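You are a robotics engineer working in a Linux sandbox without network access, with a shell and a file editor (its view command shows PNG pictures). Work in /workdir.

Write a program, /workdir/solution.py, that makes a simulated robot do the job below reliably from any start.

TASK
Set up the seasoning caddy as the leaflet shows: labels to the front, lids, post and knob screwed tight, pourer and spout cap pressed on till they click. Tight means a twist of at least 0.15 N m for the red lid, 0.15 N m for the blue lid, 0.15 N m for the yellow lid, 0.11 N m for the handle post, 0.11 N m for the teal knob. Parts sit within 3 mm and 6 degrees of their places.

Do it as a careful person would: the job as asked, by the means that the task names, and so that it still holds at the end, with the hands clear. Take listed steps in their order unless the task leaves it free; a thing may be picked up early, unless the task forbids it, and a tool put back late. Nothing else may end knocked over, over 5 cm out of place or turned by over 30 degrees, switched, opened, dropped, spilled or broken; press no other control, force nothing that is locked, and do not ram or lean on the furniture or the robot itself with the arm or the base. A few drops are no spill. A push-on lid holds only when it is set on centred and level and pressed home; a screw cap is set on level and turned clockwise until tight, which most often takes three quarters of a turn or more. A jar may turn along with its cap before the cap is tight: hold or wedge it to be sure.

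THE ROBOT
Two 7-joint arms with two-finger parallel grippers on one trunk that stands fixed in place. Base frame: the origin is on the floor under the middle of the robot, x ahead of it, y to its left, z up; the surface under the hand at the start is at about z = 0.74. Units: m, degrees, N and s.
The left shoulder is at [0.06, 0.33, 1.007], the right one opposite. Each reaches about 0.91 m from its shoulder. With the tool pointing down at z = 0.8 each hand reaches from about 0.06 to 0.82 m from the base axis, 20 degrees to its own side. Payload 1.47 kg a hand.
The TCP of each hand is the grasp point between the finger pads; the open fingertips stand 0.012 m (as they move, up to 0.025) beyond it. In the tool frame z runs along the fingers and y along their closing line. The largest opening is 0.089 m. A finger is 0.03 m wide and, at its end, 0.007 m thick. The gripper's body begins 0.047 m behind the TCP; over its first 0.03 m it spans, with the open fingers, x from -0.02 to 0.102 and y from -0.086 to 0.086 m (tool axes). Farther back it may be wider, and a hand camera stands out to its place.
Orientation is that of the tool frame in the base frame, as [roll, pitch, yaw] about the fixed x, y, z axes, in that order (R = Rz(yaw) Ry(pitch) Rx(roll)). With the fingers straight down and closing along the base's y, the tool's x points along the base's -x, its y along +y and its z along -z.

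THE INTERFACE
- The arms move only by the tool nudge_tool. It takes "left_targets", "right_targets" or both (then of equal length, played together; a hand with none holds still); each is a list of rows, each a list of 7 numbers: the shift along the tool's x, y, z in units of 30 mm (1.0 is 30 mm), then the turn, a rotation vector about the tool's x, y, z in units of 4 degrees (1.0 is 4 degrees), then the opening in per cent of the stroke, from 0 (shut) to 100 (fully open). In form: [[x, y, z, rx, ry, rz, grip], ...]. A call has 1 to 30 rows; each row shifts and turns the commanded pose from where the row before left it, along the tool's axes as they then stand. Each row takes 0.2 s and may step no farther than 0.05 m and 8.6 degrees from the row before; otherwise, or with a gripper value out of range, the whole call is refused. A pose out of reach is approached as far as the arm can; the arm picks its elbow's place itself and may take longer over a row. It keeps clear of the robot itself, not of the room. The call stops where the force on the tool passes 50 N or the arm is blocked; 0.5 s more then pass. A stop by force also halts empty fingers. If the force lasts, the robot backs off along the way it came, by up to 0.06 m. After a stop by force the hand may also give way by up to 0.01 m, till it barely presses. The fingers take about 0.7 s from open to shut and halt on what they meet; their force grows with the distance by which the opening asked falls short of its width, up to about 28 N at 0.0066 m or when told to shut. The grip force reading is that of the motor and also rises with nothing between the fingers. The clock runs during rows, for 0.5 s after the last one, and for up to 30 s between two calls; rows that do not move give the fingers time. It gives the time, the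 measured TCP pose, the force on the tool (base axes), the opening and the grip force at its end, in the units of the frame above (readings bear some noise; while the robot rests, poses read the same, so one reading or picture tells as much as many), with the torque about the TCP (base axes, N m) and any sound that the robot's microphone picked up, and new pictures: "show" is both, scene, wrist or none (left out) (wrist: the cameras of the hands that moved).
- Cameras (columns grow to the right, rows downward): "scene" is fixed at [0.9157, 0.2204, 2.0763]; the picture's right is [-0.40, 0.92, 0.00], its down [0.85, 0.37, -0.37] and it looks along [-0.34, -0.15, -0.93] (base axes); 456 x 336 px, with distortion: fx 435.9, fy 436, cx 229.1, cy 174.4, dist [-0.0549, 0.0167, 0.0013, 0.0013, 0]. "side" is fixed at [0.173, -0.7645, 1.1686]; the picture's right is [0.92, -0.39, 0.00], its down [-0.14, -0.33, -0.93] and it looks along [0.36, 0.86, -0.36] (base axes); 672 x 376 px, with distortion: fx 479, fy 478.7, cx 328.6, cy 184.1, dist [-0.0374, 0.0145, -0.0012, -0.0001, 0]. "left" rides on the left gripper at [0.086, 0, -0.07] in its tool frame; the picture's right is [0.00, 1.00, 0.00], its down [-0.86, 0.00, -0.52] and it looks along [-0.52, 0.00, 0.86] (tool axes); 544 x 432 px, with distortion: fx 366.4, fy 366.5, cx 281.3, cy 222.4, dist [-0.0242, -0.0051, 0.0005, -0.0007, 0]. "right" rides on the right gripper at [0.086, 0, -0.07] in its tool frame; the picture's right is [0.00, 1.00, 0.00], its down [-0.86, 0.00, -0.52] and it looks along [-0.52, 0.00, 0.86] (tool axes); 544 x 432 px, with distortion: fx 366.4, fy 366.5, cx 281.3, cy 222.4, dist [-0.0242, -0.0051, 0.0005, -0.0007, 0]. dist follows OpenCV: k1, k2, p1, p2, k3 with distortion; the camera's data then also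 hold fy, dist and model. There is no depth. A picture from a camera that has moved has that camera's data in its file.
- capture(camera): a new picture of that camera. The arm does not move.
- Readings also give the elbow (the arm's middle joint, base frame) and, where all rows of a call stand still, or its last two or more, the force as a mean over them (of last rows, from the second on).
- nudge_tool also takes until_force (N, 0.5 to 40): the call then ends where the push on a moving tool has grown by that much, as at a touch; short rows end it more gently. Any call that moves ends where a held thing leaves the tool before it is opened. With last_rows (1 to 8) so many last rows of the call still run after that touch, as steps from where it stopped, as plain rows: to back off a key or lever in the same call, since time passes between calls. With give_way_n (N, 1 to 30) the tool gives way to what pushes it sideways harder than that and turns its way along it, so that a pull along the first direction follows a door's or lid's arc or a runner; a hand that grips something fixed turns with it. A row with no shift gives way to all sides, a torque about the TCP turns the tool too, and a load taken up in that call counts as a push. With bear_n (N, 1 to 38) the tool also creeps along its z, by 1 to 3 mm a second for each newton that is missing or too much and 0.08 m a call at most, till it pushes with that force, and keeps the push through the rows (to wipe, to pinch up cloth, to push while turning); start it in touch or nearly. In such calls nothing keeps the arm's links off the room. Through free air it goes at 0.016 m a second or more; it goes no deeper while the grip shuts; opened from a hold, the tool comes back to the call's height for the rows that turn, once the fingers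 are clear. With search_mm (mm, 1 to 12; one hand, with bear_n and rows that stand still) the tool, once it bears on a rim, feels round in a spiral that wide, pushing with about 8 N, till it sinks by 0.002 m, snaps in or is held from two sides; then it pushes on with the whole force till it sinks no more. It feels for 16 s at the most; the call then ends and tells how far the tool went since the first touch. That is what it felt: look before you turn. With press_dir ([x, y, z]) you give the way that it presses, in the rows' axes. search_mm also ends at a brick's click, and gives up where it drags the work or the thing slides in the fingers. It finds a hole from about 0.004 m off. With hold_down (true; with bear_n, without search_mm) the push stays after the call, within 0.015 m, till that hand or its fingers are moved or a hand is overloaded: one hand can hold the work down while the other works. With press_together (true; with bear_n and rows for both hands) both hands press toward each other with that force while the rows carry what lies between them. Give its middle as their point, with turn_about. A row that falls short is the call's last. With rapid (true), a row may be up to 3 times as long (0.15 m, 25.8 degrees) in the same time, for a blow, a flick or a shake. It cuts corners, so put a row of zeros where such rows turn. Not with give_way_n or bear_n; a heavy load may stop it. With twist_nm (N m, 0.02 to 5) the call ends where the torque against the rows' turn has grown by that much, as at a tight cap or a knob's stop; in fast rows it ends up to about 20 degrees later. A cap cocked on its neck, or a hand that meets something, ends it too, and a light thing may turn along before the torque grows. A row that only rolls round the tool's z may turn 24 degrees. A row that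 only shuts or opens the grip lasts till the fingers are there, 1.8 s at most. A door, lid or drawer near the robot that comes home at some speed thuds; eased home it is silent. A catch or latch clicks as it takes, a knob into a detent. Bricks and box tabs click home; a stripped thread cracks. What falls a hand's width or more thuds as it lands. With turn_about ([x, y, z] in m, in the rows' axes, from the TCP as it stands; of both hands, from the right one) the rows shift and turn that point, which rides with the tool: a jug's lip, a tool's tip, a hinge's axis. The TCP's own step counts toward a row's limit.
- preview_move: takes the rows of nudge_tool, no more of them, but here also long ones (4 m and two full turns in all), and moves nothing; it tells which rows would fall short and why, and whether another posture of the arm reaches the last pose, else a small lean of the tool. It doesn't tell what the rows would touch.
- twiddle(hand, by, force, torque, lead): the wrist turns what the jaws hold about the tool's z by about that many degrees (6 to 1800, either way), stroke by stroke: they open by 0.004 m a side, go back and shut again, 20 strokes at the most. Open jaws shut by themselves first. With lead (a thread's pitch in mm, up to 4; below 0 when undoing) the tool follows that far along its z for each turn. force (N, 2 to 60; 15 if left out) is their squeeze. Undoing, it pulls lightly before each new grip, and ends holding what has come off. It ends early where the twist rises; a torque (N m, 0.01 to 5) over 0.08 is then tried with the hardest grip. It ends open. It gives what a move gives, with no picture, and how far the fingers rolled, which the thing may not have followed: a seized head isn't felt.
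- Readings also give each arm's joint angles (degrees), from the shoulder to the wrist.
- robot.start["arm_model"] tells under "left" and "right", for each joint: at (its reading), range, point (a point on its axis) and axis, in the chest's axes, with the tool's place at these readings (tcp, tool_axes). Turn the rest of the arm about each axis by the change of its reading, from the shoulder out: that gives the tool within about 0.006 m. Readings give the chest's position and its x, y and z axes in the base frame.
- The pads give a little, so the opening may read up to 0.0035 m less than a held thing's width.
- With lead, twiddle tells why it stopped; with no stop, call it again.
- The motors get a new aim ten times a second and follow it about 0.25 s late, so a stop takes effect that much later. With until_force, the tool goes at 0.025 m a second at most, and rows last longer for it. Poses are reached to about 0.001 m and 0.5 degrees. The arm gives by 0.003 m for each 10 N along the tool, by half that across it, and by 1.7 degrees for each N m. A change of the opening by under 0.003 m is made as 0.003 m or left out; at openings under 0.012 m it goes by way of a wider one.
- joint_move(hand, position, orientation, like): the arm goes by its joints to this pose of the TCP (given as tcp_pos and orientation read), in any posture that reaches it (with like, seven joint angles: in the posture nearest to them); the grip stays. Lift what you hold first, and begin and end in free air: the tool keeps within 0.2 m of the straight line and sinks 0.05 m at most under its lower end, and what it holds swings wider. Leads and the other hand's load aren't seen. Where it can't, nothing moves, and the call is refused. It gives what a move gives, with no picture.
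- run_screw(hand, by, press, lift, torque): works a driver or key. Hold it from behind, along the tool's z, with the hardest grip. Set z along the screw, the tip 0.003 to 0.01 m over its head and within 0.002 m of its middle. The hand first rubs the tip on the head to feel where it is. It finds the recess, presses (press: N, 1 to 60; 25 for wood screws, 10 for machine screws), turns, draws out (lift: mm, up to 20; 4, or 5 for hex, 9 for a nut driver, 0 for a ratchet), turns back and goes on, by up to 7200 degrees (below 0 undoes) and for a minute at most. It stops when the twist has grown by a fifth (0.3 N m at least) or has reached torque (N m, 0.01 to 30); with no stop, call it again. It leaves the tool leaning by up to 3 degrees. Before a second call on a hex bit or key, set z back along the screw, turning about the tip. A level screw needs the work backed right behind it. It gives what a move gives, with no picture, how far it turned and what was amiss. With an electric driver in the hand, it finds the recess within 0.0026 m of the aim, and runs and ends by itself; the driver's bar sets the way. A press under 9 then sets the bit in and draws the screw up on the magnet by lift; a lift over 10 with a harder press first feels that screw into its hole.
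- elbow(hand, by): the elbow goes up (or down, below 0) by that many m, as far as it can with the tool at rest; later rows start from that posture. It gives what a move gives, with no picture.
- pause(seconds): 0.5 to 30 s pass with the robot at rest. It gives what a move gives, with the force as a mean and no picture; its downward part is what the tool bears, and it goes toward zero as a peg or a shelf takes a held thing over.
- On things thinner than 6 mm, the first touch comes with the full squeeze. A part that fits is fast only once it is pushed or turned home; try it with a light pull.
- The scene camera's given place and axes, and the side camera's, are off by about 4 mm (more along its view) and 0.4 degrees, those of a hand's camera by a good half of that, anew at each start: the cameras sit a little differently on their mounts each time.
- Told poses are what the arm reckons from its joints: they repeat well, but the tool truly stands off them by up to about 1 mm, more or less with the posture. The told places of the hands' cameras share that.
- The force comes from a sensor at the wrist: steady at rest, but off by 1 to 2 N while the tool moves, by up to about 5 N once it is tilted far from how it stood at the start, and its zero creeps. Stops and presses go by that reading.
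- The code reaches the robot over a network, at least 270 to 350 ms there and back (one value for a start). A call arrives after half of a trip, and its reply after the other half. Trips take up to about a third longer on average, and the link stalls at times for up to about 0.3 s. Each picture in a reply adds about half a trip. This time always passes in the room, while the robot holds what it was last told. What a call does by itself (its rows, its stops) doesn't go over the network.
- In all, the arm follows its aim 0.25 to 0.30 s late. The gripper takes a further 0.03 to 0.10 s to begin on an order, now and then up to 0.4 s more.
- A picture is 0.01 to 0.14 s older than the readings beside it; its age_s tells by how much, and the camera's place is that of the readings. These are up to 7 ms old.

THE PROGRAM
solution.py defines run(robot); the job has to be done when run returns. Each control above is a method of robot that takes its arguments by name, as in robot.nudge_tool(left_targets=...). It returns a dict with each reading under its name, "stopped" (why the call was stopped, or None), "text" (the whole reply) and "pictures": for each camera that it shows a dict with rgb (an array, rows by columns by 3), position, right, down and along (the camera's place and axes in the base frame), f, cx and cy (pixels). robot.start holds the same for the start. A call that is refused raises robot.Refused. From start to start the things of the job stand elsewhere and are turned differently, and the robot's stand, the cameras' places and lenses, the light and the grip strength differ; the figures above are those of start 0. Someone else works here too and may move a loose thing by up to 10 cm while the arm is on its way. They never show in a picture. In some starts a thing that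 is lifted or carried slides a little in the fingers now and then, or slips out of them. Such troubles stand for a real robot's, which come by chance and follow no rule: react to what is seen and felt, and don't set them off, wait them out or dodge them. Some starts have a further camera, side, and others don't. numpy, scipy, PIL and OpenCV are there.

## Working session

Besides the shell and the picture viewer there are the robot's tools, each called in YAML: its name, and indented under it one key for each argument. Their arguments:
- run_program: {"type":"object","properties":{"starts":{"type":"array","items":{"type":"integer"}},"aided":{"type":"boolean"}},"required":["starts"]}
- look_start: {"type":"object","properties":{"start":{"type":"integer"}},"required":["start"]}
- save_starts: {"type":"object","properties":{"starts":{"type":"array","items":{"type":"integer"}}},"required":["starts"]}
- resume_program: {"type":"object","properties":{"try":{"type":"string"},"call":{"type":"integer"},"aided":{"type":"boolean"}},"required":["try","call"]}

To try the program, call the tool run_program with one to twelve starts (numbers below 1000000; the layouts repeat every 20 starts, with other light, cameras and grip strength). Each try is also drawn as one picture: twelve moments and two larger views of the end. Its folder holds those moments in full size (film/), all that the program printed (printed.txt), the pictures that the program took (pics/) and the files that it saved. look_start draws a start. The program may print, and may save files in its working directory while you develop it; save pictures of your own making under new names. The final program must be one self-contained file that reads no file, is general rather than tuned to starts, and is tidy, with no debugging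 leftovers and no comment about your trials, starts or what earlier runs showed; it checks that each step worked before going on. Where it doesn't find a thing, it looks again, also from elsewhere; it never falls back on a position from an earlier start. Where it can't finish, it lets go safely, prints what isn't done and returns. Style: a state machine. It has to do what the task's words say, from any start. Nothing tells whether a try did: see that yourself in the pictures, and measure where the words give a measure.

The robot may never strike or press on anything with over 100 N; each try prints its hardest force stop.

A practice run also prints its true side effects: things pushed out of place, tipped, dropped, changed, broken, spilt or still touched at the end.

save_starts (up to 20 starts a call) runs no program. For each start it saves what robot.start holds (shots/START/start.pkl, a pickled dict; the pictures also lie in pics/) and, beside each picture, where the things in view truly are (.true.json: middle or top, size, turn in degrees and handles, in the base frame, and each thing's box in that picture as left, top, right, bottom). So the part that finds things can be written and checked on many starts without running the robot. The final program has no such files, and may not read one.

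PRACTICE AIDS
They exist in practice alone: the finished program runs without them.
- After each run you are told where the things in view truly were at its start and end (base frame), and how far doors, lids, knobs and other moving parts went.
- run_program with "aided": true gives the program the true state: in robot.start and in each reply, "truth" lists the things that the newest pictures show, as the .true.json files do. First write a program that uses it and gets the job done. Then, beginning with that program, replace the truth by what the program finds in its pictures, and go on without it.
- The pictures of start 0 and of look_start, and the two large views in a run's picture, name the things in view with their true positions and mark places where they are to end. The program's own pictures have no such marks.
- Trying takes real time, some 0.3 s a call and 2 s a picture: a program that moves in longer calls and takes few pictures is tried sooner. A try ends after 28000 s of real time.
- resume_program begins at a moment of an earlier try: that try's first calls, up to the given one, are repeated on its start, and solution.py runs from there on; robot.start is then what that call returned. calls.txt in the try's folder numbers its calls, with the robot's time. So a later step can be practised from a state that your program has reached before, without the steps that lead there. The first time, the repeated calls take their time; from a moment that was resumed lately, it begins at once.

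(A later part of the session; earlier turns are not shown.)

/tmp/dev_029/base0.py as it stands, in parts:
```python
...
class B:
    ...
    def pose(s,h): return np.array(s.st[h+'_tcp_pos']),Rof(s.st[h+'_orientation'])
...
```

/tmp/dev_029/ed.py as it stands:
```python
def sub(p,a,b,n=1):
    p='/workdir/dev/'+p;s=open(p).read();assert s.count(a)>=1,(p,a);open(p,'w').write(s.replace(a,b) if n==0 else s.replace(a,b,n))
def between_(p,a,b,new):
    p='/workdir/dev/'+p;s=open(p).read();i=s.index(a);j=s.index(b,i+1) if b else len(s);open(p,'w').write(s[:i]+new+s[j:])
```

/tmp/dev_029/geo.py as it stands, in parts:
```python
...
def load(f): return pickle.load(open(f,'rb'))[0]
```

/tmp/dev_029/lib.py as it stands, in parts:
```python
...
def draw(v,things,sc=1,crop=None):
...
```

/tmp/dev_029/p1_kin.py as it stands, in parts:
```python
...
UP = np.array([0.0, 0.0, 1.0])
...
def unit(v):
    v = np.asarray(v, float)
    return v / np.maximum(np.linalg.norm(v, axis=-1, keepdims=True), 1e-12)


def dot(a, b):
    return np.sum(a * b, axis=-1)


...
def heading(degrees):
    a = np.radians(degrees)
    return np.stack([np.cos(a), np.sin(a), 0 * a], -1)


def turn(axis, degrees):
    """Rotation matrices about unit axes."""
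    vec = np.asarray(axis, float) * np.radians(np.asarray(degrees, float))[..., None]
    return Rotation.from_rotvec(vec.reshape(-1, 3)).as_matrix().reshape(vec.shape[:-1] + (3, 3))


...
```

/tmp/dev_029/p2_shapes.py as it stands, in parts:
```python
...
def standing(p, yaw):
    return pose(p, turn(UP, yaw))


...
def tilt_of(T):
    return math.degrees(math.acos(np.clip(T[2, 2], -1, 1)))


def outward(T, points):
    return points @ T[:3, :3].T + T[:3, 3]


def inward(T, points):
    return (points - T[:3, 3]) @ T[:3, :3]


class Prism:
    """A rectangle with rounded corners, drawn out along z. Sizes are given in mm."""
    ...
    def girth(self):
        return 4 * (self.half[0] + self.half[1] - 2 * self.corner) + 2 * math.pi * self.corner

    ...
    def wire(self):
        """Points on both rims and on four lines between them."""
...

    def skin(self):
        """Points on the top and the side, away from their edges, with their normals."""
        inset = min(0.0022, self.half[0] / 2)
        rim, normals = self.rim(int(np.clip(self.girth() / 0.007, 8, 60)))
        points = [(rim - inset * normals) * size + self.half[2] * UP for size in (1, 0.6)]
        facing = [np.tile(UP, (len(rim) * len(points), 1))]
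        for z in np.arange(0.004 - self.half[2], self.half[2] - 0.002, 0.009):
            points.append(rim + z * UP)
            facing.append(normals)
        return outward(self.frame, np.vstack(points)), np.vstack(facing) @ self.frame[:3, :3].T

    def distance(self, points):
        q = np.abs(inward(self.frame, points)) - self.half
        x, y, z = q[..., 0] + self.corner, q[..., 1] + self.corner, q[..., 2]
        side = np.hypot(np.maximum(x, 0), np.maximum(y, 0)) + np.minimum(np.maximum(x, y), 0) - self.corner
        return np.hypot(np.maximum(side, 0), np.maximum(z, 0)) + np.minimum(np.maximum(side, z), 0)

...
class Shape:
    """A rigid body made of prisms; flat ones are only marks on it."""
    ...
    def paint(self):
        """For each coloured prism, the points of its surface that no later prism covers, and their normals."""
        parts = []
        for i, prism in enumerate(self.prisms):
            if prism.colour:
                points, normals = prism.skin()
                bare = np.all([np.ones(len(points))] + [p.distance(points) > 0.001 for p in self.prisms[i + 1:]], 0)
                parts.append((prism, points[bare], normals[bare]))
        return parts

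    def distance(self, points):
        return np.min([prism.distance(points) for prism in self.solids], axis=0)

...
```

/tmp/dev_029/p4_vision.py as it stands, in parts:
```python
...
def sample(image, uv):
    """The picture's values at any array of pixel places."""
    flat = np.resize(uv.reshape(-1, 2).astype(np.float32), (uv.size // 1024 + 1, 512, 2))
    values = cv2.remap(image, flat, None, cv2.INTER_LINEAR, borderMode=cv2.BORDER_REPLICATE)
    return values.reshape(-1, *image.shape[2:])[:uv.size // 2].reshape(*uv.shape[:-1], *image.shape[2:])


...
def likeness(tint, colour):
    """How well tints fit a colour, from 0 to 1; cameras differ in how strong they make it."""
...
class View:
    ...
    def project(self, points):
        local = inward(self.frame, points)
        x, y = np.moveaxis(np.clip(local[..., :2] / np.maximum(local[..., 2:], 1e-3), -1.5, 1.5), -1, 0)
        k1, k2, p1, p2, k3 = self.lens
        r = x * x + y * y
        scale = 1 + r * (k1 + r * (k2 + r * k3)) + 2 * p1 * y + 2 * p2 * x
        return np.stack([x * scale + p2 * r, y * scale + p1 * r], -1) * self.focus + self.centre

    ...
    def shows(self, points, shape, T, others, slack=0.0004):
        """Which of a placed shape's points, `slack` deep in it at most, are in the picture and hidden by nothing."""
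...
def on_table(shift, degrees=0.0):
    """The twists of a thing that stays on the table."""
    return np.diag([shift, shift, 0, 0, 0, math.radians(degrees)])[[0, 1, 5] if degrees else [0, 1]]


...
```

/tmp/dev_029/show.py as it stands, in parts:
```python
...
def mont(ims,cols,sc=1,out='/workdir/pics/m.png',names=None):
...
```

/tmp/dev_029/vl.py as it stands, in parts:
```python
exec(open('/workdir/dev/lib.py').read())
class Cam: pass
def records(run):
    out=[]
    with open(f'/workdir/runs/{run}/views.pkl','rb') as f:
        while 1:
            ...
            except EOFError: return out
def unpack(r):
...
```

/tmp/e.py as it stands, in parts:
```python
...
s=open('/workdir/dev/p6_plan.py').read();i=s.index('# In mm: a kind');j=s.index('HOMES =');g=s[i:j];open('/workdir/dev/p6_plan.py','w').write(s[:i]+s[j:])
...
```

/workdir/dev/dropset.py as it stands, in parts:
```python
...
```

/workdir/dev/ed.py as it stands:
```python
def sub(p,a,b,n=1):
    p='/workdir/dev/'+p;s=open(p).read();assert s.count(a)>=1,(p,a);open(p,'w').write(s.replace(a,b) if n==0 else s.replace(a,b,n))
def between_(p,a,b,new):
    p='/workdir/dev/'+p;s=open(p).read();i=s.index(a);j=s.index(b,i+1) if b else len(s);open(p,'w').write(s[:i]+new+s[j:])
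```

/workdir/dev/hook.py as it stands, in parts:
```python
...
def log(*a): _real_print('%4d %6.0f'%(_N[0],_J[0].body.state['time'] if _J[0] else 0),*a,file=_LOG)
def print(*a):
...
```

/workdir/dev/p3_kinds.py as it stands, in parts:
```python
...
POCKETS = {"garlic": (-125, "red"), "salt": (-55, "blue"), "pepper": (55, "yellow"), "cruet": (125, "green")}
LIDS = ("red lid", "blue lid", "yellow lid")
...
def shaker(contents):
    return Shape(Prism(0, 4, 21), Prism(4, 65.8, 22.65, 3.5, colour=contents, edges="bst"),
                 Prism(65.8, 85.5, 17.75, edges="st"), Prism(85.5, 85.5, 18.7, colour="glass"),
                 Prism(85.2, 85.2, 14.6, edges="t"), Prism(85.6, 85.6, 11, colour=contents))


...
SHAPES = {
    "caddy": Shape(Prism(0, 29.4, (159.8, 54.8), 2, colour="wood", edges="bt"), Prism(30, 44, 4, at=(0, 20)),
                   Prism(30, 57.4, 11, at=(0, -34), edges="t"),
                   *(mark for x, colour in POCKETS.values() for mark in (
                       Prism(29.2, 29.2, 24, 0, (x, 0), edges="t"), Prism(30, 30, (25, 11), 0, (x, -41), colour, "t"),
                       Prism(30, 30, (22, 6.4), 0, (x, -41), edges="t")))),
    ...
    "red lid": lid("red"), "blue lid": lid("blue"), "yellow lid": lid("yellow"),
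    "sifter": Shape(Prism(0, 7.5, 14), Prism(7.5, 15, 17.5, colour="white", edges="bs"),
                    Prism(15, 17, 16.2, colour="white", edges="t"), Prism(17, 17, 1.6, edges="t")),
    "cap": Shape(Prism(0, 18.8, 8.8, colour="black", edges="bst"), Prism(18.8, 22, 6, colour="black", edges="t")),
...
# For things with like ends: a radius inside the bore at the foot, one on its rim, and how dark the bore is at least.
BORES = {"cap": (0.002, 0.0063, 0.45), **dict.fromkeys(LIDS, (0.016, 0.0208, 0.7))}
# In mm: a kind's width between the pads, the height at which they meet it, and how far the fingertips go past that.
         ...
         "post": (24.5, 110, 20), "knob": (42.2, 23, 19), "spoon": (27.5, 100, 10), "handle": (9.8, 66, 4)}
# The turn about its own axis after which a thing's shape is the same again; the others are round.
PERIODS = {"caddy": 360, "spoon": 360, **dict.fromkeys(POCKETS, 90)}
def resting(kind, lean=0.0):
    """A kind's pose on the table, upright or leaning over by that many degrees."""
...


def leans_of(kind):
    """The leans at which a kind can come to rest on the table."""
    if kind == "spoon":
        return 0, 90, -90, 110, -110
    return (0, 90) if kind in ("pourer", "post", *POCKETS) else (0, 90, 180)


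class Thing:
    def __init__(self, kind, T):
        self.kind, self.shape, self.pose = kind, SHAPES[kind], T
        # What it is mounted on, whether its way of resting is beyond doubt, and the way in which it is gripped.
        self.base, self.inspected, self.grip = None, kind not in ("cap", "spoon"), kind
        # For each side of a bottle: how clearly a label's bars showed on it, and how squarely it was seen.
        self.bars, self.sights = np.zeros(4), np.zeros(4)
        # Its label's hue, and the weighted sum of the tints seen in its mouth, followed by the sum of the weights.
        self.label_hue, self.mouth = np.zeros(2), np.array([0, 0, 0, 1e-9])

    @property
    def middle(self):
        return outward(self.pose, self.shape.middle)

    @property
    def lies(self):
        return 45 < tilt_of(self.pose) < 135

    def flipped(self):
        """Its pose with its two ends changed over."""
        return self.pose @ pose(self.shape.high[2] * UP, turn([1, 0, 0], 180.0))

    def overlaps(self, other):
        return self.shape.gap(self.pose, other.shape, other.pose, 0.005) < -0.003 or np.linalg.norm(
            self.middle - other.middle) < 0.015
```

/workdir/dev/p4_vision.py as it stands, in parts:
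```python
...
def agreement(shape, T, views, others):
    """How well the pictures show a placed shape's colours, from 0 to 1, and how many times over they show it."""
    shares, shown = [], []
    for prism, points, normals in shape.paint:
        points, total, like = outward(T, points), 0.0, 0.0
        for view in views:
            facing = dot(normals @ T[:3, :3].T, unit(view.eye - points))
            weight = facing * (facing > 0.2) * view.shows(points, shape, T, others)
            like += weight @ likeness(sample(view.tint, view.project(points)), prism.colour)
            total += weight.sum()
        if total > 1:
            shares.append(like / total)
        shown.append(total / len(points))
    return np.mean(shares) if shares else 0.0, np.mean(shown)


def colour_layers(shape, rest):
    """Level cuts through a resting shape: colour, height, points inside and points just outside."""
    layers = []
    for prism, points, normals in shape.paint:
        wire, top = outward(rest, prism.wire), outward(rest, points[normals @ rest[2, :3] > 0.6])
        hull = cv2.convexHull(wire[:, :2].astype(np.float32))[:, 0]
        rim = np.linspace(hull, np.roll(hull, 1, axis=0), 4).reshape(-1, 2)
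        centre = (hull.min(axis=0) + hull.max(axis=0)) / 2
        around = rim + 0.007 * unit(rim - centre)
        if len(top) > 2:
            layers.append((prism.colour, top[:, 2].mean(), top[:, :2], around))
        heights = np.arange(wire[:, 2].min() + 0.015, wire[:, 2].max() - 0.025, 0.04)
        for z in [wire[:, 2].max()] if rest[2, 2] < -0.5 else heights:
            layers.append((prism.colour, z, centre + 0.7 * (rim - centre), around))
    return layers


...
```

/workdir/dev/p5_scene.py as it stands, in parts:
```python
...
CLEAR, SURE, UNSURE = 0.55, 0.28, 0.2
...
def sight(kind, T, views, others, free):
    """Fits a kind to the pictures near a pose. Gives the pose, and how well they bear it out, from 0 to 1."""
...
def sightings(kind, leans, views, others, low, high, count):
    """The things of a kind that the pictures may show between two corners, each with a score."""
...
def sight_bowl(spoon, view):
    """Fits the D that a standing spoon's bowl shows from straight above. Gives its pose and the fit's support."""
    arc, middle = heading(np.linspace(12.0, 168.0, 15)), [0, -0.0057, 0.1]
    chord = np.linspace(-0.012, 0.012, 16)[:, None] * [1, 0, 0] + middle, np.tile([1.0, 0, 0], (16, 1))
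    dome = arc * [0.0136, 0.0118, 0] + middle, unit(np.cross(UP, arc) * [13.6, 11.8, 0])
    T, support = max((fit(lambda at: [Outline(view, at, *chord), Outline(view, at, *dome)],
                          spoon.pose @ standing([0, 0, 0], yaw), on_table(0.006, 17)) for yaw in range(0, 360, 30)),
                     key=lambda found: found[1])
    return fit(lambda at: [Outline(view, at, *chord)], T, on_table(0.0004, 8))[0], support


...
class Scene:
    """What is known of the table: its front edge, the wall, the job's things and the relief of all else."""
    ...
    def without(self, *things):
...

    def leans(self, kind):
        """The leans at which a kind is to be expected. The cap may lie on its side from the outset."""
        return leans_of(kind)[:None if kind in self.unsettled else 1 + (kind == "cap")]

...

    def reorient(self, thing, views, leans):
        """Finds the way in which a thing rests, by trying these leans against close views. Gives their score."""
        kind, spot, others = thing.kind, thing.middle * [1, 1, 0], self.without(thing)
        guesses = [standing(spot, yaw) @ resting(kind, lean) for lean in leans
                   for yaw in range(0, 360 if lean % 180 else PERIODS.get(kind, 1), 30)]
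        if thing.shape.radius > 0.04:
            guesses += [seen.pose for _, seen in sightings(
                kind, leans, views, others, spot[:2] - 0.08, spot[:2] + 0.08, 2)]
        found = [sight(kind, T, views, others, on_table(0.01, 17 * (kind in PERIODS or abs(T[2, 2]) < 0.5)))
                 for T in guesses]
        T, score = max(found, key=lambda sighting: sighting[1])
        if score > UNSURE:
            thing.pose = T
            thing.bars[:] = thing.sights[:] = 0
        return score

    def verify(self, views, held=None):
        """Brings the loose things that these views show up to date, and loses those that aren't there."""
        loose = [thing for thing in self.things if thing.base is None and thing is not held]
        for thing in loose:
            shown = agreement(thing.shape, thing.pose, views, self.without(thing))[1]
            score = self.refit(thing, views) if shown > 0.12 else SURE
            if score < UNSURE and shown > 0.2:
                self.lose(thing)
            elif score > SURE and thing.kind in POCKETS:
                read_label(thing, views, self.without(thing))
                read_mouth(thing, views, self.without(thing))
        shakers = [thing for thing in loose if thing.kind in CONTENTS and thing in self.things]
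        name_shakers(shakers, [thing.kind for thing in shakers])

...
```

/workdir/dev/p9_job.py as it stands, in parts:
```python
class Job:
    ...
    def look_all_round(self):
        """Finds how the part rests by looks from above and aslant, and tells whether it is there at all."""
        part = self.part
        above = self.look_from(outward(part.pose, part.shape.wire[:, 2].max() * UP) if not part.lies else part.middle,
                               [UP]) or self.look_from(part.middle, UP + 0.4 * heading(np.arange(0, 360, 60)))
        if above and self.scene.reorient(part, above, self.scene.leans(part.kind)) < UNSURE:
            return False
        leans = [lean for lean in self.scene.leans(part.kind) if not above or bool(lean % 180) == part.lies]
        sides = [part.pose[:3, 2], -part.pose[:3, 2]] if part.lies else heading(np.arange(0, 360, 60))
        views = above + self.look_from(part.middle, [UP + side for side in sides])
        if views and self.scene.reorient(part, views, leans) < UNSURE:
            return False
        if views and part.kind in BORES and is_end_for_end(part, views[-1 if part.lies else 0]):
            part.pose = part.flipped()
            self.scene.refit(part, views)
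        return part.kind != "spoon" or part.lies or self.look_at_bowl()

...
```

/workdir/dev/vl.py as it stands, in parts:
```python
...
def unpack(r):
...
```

View /workdir/pics/m.png

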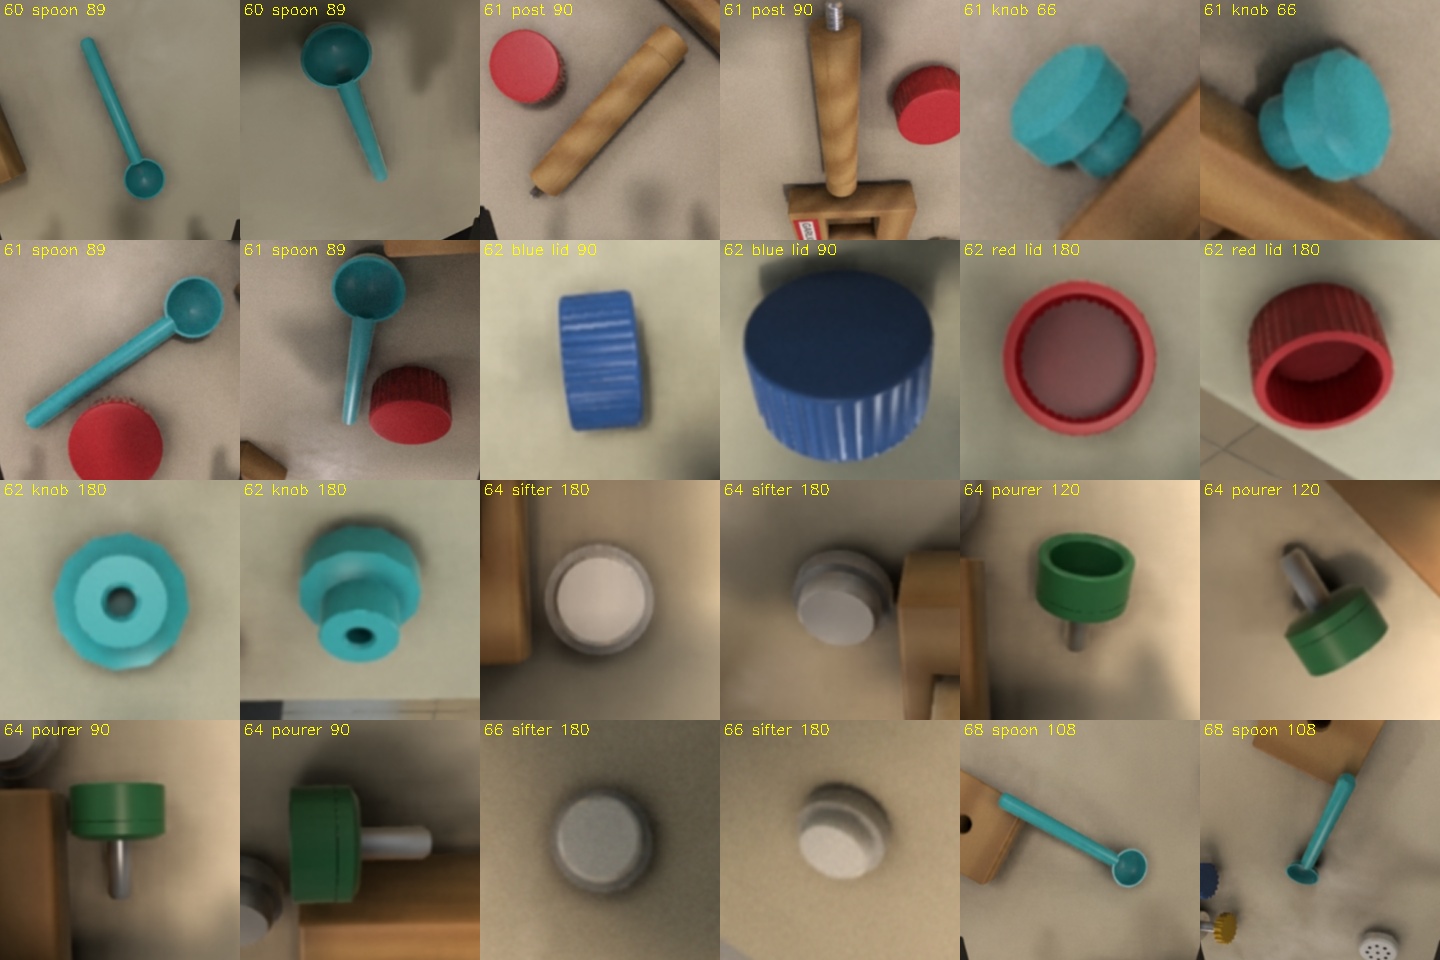

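```bash
cd /workdir; export OMP_NUM_THREADS=1 OPENBLAS_NUM_THREADS=1; cp -r dev /tmp/dev_030
python3 - <<'E'
exec(open('/workdir/dev/ed.py').read())
between_('p2_shapes.py','    def skin(self):','    def distance(self, points):\n        q =','''    def skin(self):
        """Points on both ends and the side, away from their edges, with their normals."""
        inset = min(0.0022, self.half[0] / 2)
        rim, normals = self.rim(int(np.clip(self.girth() / 0.007, 8, 60)))
        ends = list(itertools.product((UP, -UP), (1, 0.6)))
        points = [(rim - inset * normals) * size + self.half[2] * end for end, size in ends]
        facing = [np.tile(end, (len(rim), 1)) for end, _ in ends]
        for z in np.arange(0.004 - self.half[2], self.half[2] - 0.002, 0.009):
            points.append(rim + z * UP)
            facing.append(normals)
        return outward(self.frame, np.vstack(points)), np.vstack(facing) @ self.frame[:3, :3].T

''')
between_('p2_shapes.py','''        """For each coloured prism''','    def distance(self, points):\n        return np.min','''        """For each coloured prism, the points of its surface that nothing covers, and their normals."""
        parts = []
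        for i, prism in enumerate(self.prisms):
            if prism.colour:
                points, normals = prism.skin()
                bare = np.all([self.distance(points + 0.001 * normals) > 0] + [
                    later.distance(points) > 0.001 for later in self.prisms[i + 1:]], axis=0)
                parts.append((prism, points[bare], normals[bare]))
        return parts

''')
between_('p4_vision.py','''    for prism, points, normals in shape.paint:
        points, total''','def colour_layers','''    for prism, points, normals in shape.paint:
        upper = normals @ T[2, :3] > -0.9
        points, normals, total, like = outward(T, points[upper]), normals[upper] @ T[:3, :3].T, 0.0, 0.0
        for view in views if upper.any() else ():
            facing = dot(normals, unit(view.eye - points))
            weight = facing * (facing > 0.2) * view.shows(points, shape, T, others)
            like += weight @ likeness(sample(view.tint, view.project(points)), prism.colour)
            total += weight.sum()
        shares += [like / total] if total > 1 else []
        shown += [total / len(points)] if upper.any() else []
    return np.mean(shares) if shares else 0.0, np.mean(shown)


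''')
sub('p4_vision.py','''        heights = np.arange(wire[:, 2].min() + 0.015, wire[:, 2].max() - 0.025, 0.04)
        for z in [wire[:, 2].max()] if rest[2, 2] < -0.5 else heights:
''','''        for z in np.arange(wire[:, 2].min() + 0.015, wire[:, 2].max() - 0.025, 0.04):
''')
sub('p3_kinds.py','''Shape(Prism(0, 7.5, 14), Prism(7.5, 15, 17.5, colour="white", edges="bs"),
''','''Shape(Prism(0, 7.5, 14), Prism(0, 0, 14, colour="white", edges="t"),
                    Prism(7.5, 15, 17.5, colour="white", edges="bs"),
''')
between_('p3_kinds.py','def leans_of','class Thing','')
sub('p3_kinds.py','''# The turn about its own axis''','''# The leans at which a kind can come to rest on the table; the spoon may also lie with one end on its block.
LEANS = {**dict.fromkeys(SHAPES, (0, 90)), **dict.fromkeys((*LIDS, "cap"), (0, 90, 180)), "caddy": (0,),
         "sifter": (0, 180), "pourer": (0, 90, 119), "knob": (0, 66, 90, 180), "spoon": (0, 90, -90, 108, -108)}
# The turn about its own axis''')
sub('p5_scene.py','leans_of(kind)[','LEANS[kind][')
sub('p5_scene.py','on_table(0.006, 17)) for yaw in range(0, 360, 30)','on_table(0.009, 17)) for yaw in range(0, 360, 30)')
E
cat > dev/tdrop.py <<'E'
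exec(open('/workdir/dev/vl.py').read())
import time
D=[c for f in sorted(glob.glob('/workdir/data/drops_*.pkl')) for c in pickle.load(open(f,'rb'))]
class FJ(Job):
    def __init__(s,S,p,V): s.scene,s.part,s.V=S,p,list(V)
    def look_from(s,*a): return [s.V.pop(0)] if s.V else []
    def look_at_bowl(s): return True
kinds=sys.argv[2:]
for i,(run,k,a,b,t) in enumerate(D):
    if sys.argv[1] in '01' and i%2!=int(sys.argv[1]) or kinds and k not in kinds: continue
    v,S,p=unpack(a);w=unpack(b)[0];S.unsettled={k};t0=time.time();sc=[]
    ro=Scene.reorient;S.reorient=lambda *x:(sc.append(ro(S,*x)),sc[-1])[1]
    ok=FJ(S,p,[v,w]).look_all_round();e=(p.middle-t['centre'])*1e3
    bad=not ok or abs(tilt_of(p.pose)-t['tilt'])>8 or np.linalg.norm(e[:2])>3.5
    if bad or kinds: print(i,run[-2:],a['n'],k,ok,np.round(sc,2),e.round(1),'tilt %.0f/%d'%(tilt_of(p.pose),t['tilt']),'%.0fs'%(time.time()-t0),flush=True)
E
(python3 dev/tdrop.py 0 > /tmp/f1.txt 2>&1 &) ; python3 dev/tdrop.py 1 > /tmp/f2.txt 2>&1; sleep 20; sort -n /tmp/f1.txt /tmp/f2.txt
```

```text
4 61 264 garlic True [0.65 0.39] [ -5.9 -10.5  -0.4] tilt 90/90 2s
6 61 1109 post True [0.78 0.73] [ 0.3 12.4 -0.6] tilt 90/90 1s
25 63 834 spoon True [0.73 0.64] [-2.   3.6 17.4] tilt 108/89 5s
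26 64 256 salt True [0.56 0.4 ] [  2.3   3.  -18.4] tilt 90/58 2s
31 64 893 pourer True [0.37 0.32] [ -2.8 -16.1   0.9] tilt 119/120 1s
32 64 914 pourer True [0.29 0.29] [-15.   -9.    3.7] tilt 90/119 1s
33 64 935 pourer True [0.3  0.27] [ -7.3 -16.3  -3.1] tilt 119/90 1s
38 66 264 sifter False [0.13] [29.8 -3.3  8.5] tilt 90/180 0s
39 66 443 blue lid True [0.82 0.65] [ 0.1  0.6 -0.8] tilt 0/180 0s
49 68 179 garlic True [0.6  0.42] [  3.4 -19.2  -0.4] tilt 90/90 2s
57 69 182 garlic True [0.29 0.38] [-7.  -0.8 -0.4] tilt 90/90 2s
62 70 194 garlic True [0.43 0.31] [ 0.3  6.6 -7.4] tilt 90/90 2s
65 70 614 pourer True [0.44 0.31] [18.  14.6 15.7] tilt 90/88 1s
68 79 356 sifter True [0.33 0.39] [ 4.3  1.9 -0.5] tilt 180/180 0s
74 79 993 spoon False [0.74 0.19] [ -4.9 -15.1  54.8] tilt 0/87 2s
```

```bash
cd /workdir; export OMP_NUM_THREADS=1 OPENBLAS_NUM_THREADS=1; cat > /tmp/a.py <<'E'
exec(open('/workdir/dev/vl.py').read())
D=pickle.load(open('/workdir/data/drops_030.pkl','rb'))
for i,(run,k,a,b,t) in enumerate(D):
    if k not in LIDS: continue
    v,S,p=unpack(a);w=unpack(b)[0];S.reorient(p,[v,w],[0 if t['tilt']!=90 else 90]);o=[]
    for view in (v,w):
        top=inward(p.pose,view.eye)[2]>0;z=p.shape.high[2]*top
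        ring=lambda r:sample(view.image,view.project(outward(p.pose,r*heading(np.arange(0.,360,15))+z*UP)))+4
        rim=ring(.0203)
        o.append([np.median(np.linalg.norm(np.log(ring(r)/rim),axis=1)) for r in (.014,.016,.0172)]+[np.median(ring(r).mean(1)/rim.mean(1)) for r in (.016,.0172)])
    print(i,run[-2:],k,t['tilt'],*np.round(o,2))
E
python3 /tmp/a.py
```

```text
13 62 blue lid 90 [0.31 0.3  0.2  0.9  0.92] [0.08 0.06 0.07 1.01 1.  ]
14 62 red lid 180 [0.55 0.63 1.76 0.68 0.45] [2.84 2.55 2.36 0.34 0.37]
15 62 blue lid 90 [0.27 0.21 0.17 1.06 1.02] [0.08 0.07 0.06 1.01 1.  ]
30 64 blue lid 90 [0.23 0.2  0.12 0.94 0.97] [2.2  2.12 2.15 0.32 0.33]
39 66 blue lid 180 [0.47 0.55 1.31 0.74 0.48] [1.93 1.8  1.56 0.4  0.46]
40 66 blue lid 180 [0.45 0.56 1.07 0.74 0.54] [1.91 1.76 1.57 0.41 0.46]
64 70 yellow lid 0 [0.2  0.19 0.18 1.06 1.07] [0.21 0.2  0.18 0.98 0.98]
69 79 red lid 0 [0.31 0.3  0.28 1.13 1.12] [0.08 0.07 0.08 1.02 1.02]
70 79 blue lid 0 [0.32 0.3  0.3  1.16 1.16] [0.06 0.06 0.05 1.02 1.02]
```

```bash
cd /workdir; export OMP_NUM_THREADS=1 OPENBLAS_NUM_THREADS=1; python3 - <<'E'
exec(open('/workdir/dev/ed.py').read())
sub('p3_kinds.py','(0.016, 0.0208, 0.7)','(0.017, 0.0205, 0.7)')
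between_('p5_scene.py','    def reorient','    def verify','''    def reorient(self, thing, views, leans):
        """Finds the way in which a thing rests, by trying these leans against close views. Gives their score."""
        kind, others = thing.kind, self.without(thing)
        seen = [found.pose for _, found in sightings(
            kind, leans, views, others, thing.middle[:2] - 0.06, thing.middle[:2] + 0.06, 2)]
        spots = [thing.middle] + [outward(T, thing.shape.middle) for T in seen[::2]]
        guesses = [standing(spot * [1, 1, 0], yaw) @ resting(kind, lean) for lean, spot in itertools.product(leans, spots[:1])
                   for yaw in range(0, 360 if lean % 180 else PERIODS.get(kind, 1), 30)]
        guesses += seen + [T @ pose(thing.shape.high[2] * UP, turn([1, 0, 0], 180.0)) for T in seen[:0]]
        found = [sight(kind, T, views, others, on_table(0.016, 17 * (kind in PERIODS or abs(T[2, 2]) < 0.9)))
                 for T in guesses + [thing.pose][:thing.lies]]
        T, score = max(found, key=lambda sighting: sighting[1])
        if score > UNSURE:
            thing.pose = T
            thing.bars[:] = thing.sights[:] = 0
        return score

''')
sub('p9_job.py','''        leans = [lean for lean in self.scene.leans(part.kind) if not above or bool(lean % 180) == part.lies]
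''','''        leans = [lean for lean in self.scene.leans(part.kind)
                 if not above or part.kind not in BORES or bool(lean % 180) == part.lies]
''')
E
(python3 dev/tdrop.py 0 > /tmp/f1.txt 2>&1 &) ; python3 dev/tdrop.py 1 > /tmp/f2.txt 2>&1; sleep 20; sort -n /tmp/f1.txt /tmp/f2.txt
```

```text
4 61 264 garlic True [0.65 0.39] [ -9.2 -14.9  -0.4] tilt 90/90 3s
26 64 256 salt True [0.56 0.33] [  2.4   3.1 -18.4] tilt 90/58 3s
33 64 935 pourer True [0.5  0.45] [  1.  -20.3  -0.3] tilt 90/90 2s
49 68 179 garlic True [0.62 0.56] [  3.3 -15.   -0.4] tilt 90/90 2s
57 69 182 garlic True [0.29 0.29] [-26.4  14.1  -0.4] tilt 90/90 2s
62 70 194 garlic True [0.44 0.3 ] [-22.8   1.9  -7.4] tilt 90/90 2s
65 70 614 pourer True [0.47 0.32] [ 8.  -4.2 15.7] tilt 90/88 2s
```

```bash
cd /workdir; export OMP_NUM_THREADS=1 OPENBLAS_NUM_THREADS=1; cat > /tmp/a.py <<'E'
exec(open('/workdir/dev/tdrop.py').read().split('kinds=sys')[0])
ims=[];names=[]
for i in map(int,sys.argv[1:]):
    run,k,a,b,t=D[i];v,S,p=unpack(a);w=unpack(b)[0];S.unsettled={k};FJ(S,p,[v,w]).look_all_round()
    for x in (v,w): ims.append(cv2.resize(draw(x,[p],2,(p,600 if k in POCKETS else 400)),(390,390),interpolation=cv2.INTER_AREA));names.append('%d %s'%(i,k))
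mont(ims,4,names=names)
E
python3 /tmp/a.py 4 49 57 62 33 65
```

```text
(no output)
```

View /workdir/pics/m.png

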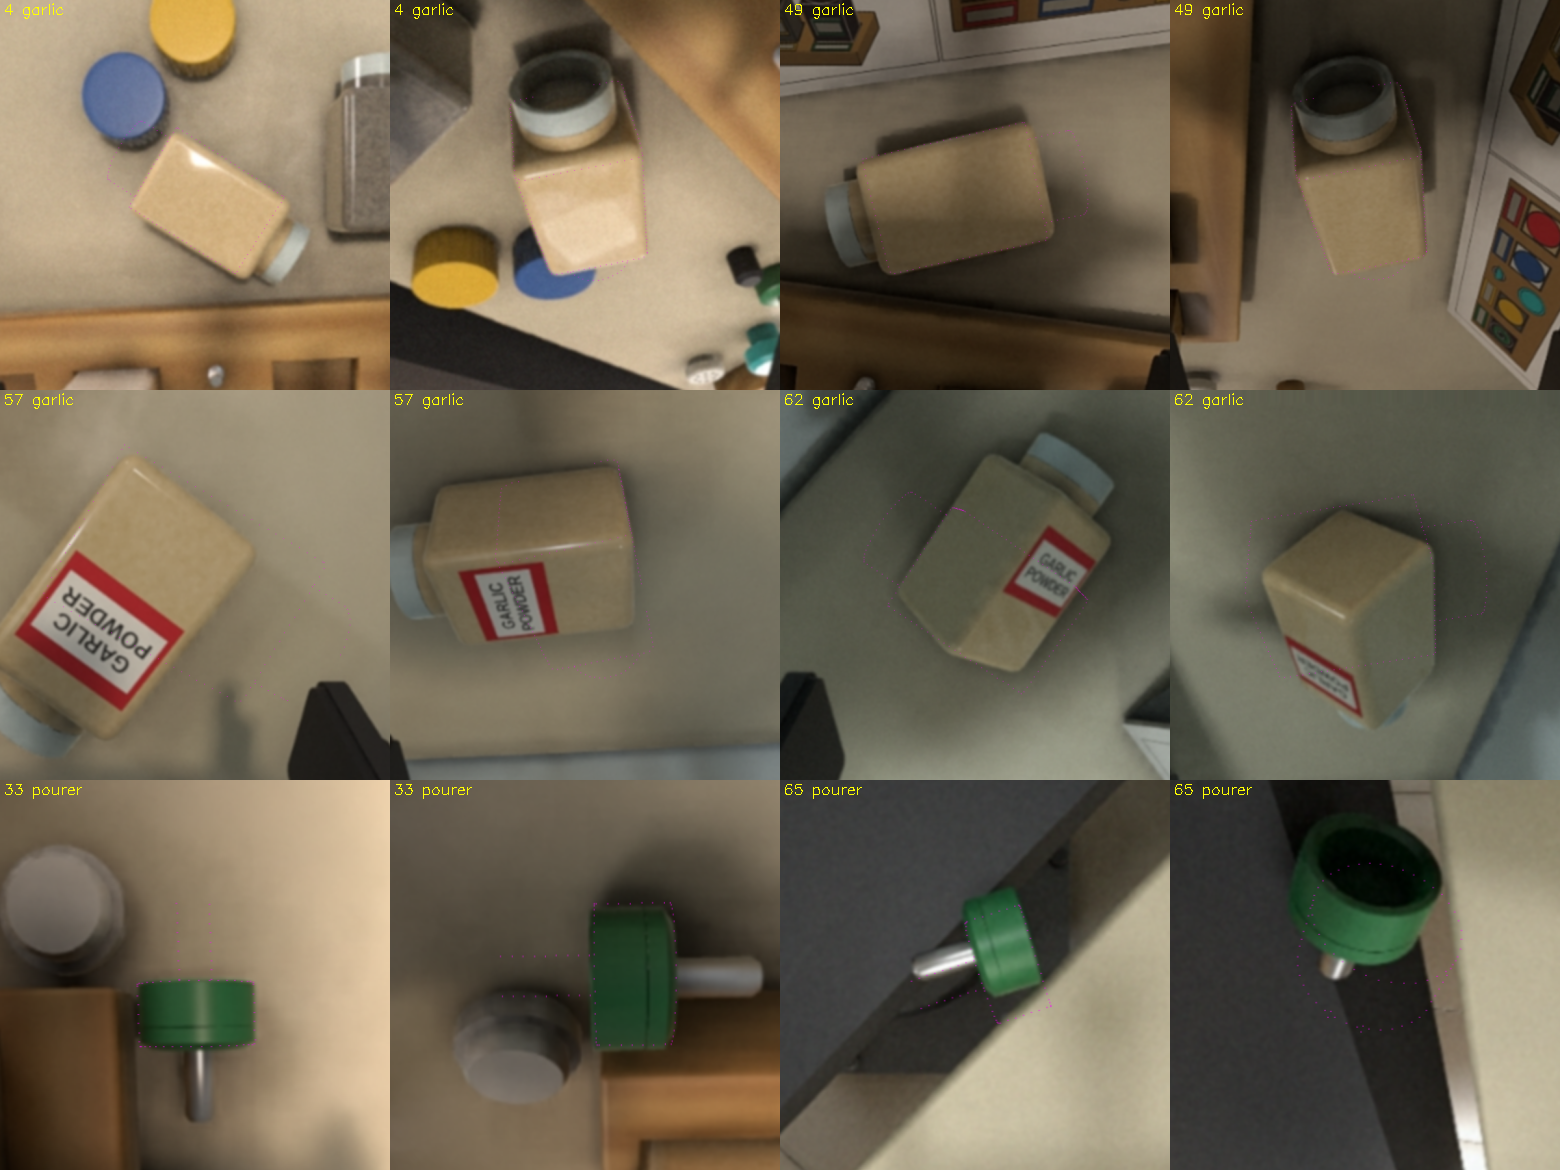

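```bash
cd /workdir; export OMP_NUM_THREADS=1 OPENBLAS_NUM_THREADS=1; python3 - <<'E'
exec(open('/workdir/dev/ed.py').read())
between_('p3_kinds.py','    def flipped','    def overlaps','''    def flipped(self):
        """Its pose with the two ends of its main body changed over."""
        body = self.shape.paint[0][0]
        return self.pose @ pose(2 * body.frame[:3, 3], turn([1, 0, 0], 180.0))

''')
between_('p5_scene.py','    def reorient','    def verify','''    def reorient(self, thing, views, leans):
        """Finds the way in which a thing rests, by trying these leans against close views. Gives their score."""
        kind, spot, others = thing.kind, thing.middle * [1, 1, 0], self.without(thing)

        def best_of(guesses):
            return max((sight(kind, T, views, others, on_table(0.016, 17 * (kind in PERIODS or abs(T[2, 2]) < 0.9)))
                        for T in guesses), key=lambda found: found[1])

        by_colour = sightings(kind, leans, views, others, spot[:2] - 0.07, spot[:2] + 0.07, 3)
        T, score = best_of([seen.pose for _, seen in by_colour] + [thing.pose] * thing.lies + [
            standing(spot, yaw) @ resting(kind, lean) for lean in leans
            for yaw in range(0, 360 if lean % 180 else PERIODS.get(kind, 1), 30)])
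        if abs(T[2, 2]) < 0.1 and kind != "spoon":
            T, score = best_of([T, Thing(kind, T).flipped()])
        if score > UNSURE:
            thing.pose = T
            thing.bars[:] = thing.sights[:] = 0
        return score

''')
E
(python3 dev/tdrop.py 0 > /tmp/f1.txt 2>&1 &) ; python3 dev/tdrop.py 1 > /tmp/f2.txt 2>&1; sleep 20; sort -n /tmp/f1.txt /tmp/f2.txt; cat dev/tcap.py | head -30
```

```text
4 61 264 garlic True [0.65 0.38] [ -8.9 -15.1  -0.4] tilt 90/90 4s
25 63 834 spoon True [0.73 0.65] [-2.   3.6 17.4] tilt 108/89 7s
26 64 256 salt True [0.55 0.42] [  2.2   3.3 -18.4] tilt 90/58 4s
32 64 914 pourer True [0.37 0.42] [  6.6 -17.7   0.9] tilt 119/119 2s
49 68 179 garlic True [0.66 0.54] [  2.7 -12.   -0.4] tilt 90/90 3s
57 69 182 garlic True [0.3  0.37] [-7.  -0.8 -0.4] tilt 90/90 3s
62 70 194 garlic True [0.43 0.35] [-0.7  6.9 -7.4] tilt 90/90 4s
exec(open('/workdir/dev/vl.py').read())
runs=sorted(os.path.basename(p) for p in glob.glob('/workdir/runs/02[456]_start*') if os.path.exists(p+'/views.pkl'))[int(sys.argv[1])::2]
for run in runs:
    R=[r for r in records(run) if r['state']=='inspect' and r['part'] is not None and r['snap']['things'][r['part']][0]=='cap'][:2]
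    if len(R)<2: continue
    V=[unpack(r)[0] for r in R];_,S,p=unpack(R[1]);tr=[x for x in R[0]['truth'] if x['kind']=='cap'][0]
    spot=p.middle*[1,1,0];res=[]
    for views in (V[:1],V[1:],V):
        res.append([max(sight('cap',standing(spot,yaw)@resting('cap',lean),views,S.without(p),on_table(.01,17*(lean==90)))[1] for yaw in range(0,360 if lean==90 else 1,30)) for lean in (0,90,180)])
    print(run,R[0]['n'],'tilt',tr['tilt'],[r['hand'][0] for r in R],*np.array(res))
```

```bash
cd /workdir; export OMP_NUM_THREADS=1 OPENBLAS_NUM_THREADS=1; python3 - <<'E'
exec(open('/workdir/dev/ed.py').read())
sub('p3_kinds.py','''                 Prism(65.8, 85.5, 17.75, edges="st"), Prism(85.5, 85.5, 18.7, colour="glass"),
                 Prism(85.2, 85.2, 14.6, edges="t"), Prism(85.6, 85.6, 11, colour=contents))''','''                 Prism(65.8, 76, 17.75, edges="s"), Prism(76, 85.5, 17.75, colour="glass", edges="st"),
                 Prism(85.5, 85.5, 18.7, colour="glass"), Prism(85.2, 85.2, 14.6, edges="t"),
                 Prism(85.6, 85.6, 11, colour=contents))''')
E
(python3 dev/tdrop.py 0 > /tmp/f1.txt 2>&1 &) ; python3 dev/tdrop.py 1 > /tmp/f2.txt 2>&1; sleep 20; sort -n /tmp/f1.txt /tmp/f2.txt; python3 /tmp/a.py 25 32 4 49
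```

```text
25 63 834 spoon True [0.73 0.65] [-2.   3.6 17.4] tilt 108/89 7s
26 64 256 salt True [0.54 0.39] [  2.2   3.3 -18.4] tilt 90/58 4s
32 64 914 pourer True [0.37 0.42] [  6.6 -17.7   0.9] tilt 119/119 2s
57 69 182 garlic True [0.29 0.29] [-30.   -3.8  -0.4] tilt 90/90 3s
62 70 194 garlic True [0.46 0.37] [ 0.1  7.  -7.4] tilt 90/90 3s
```

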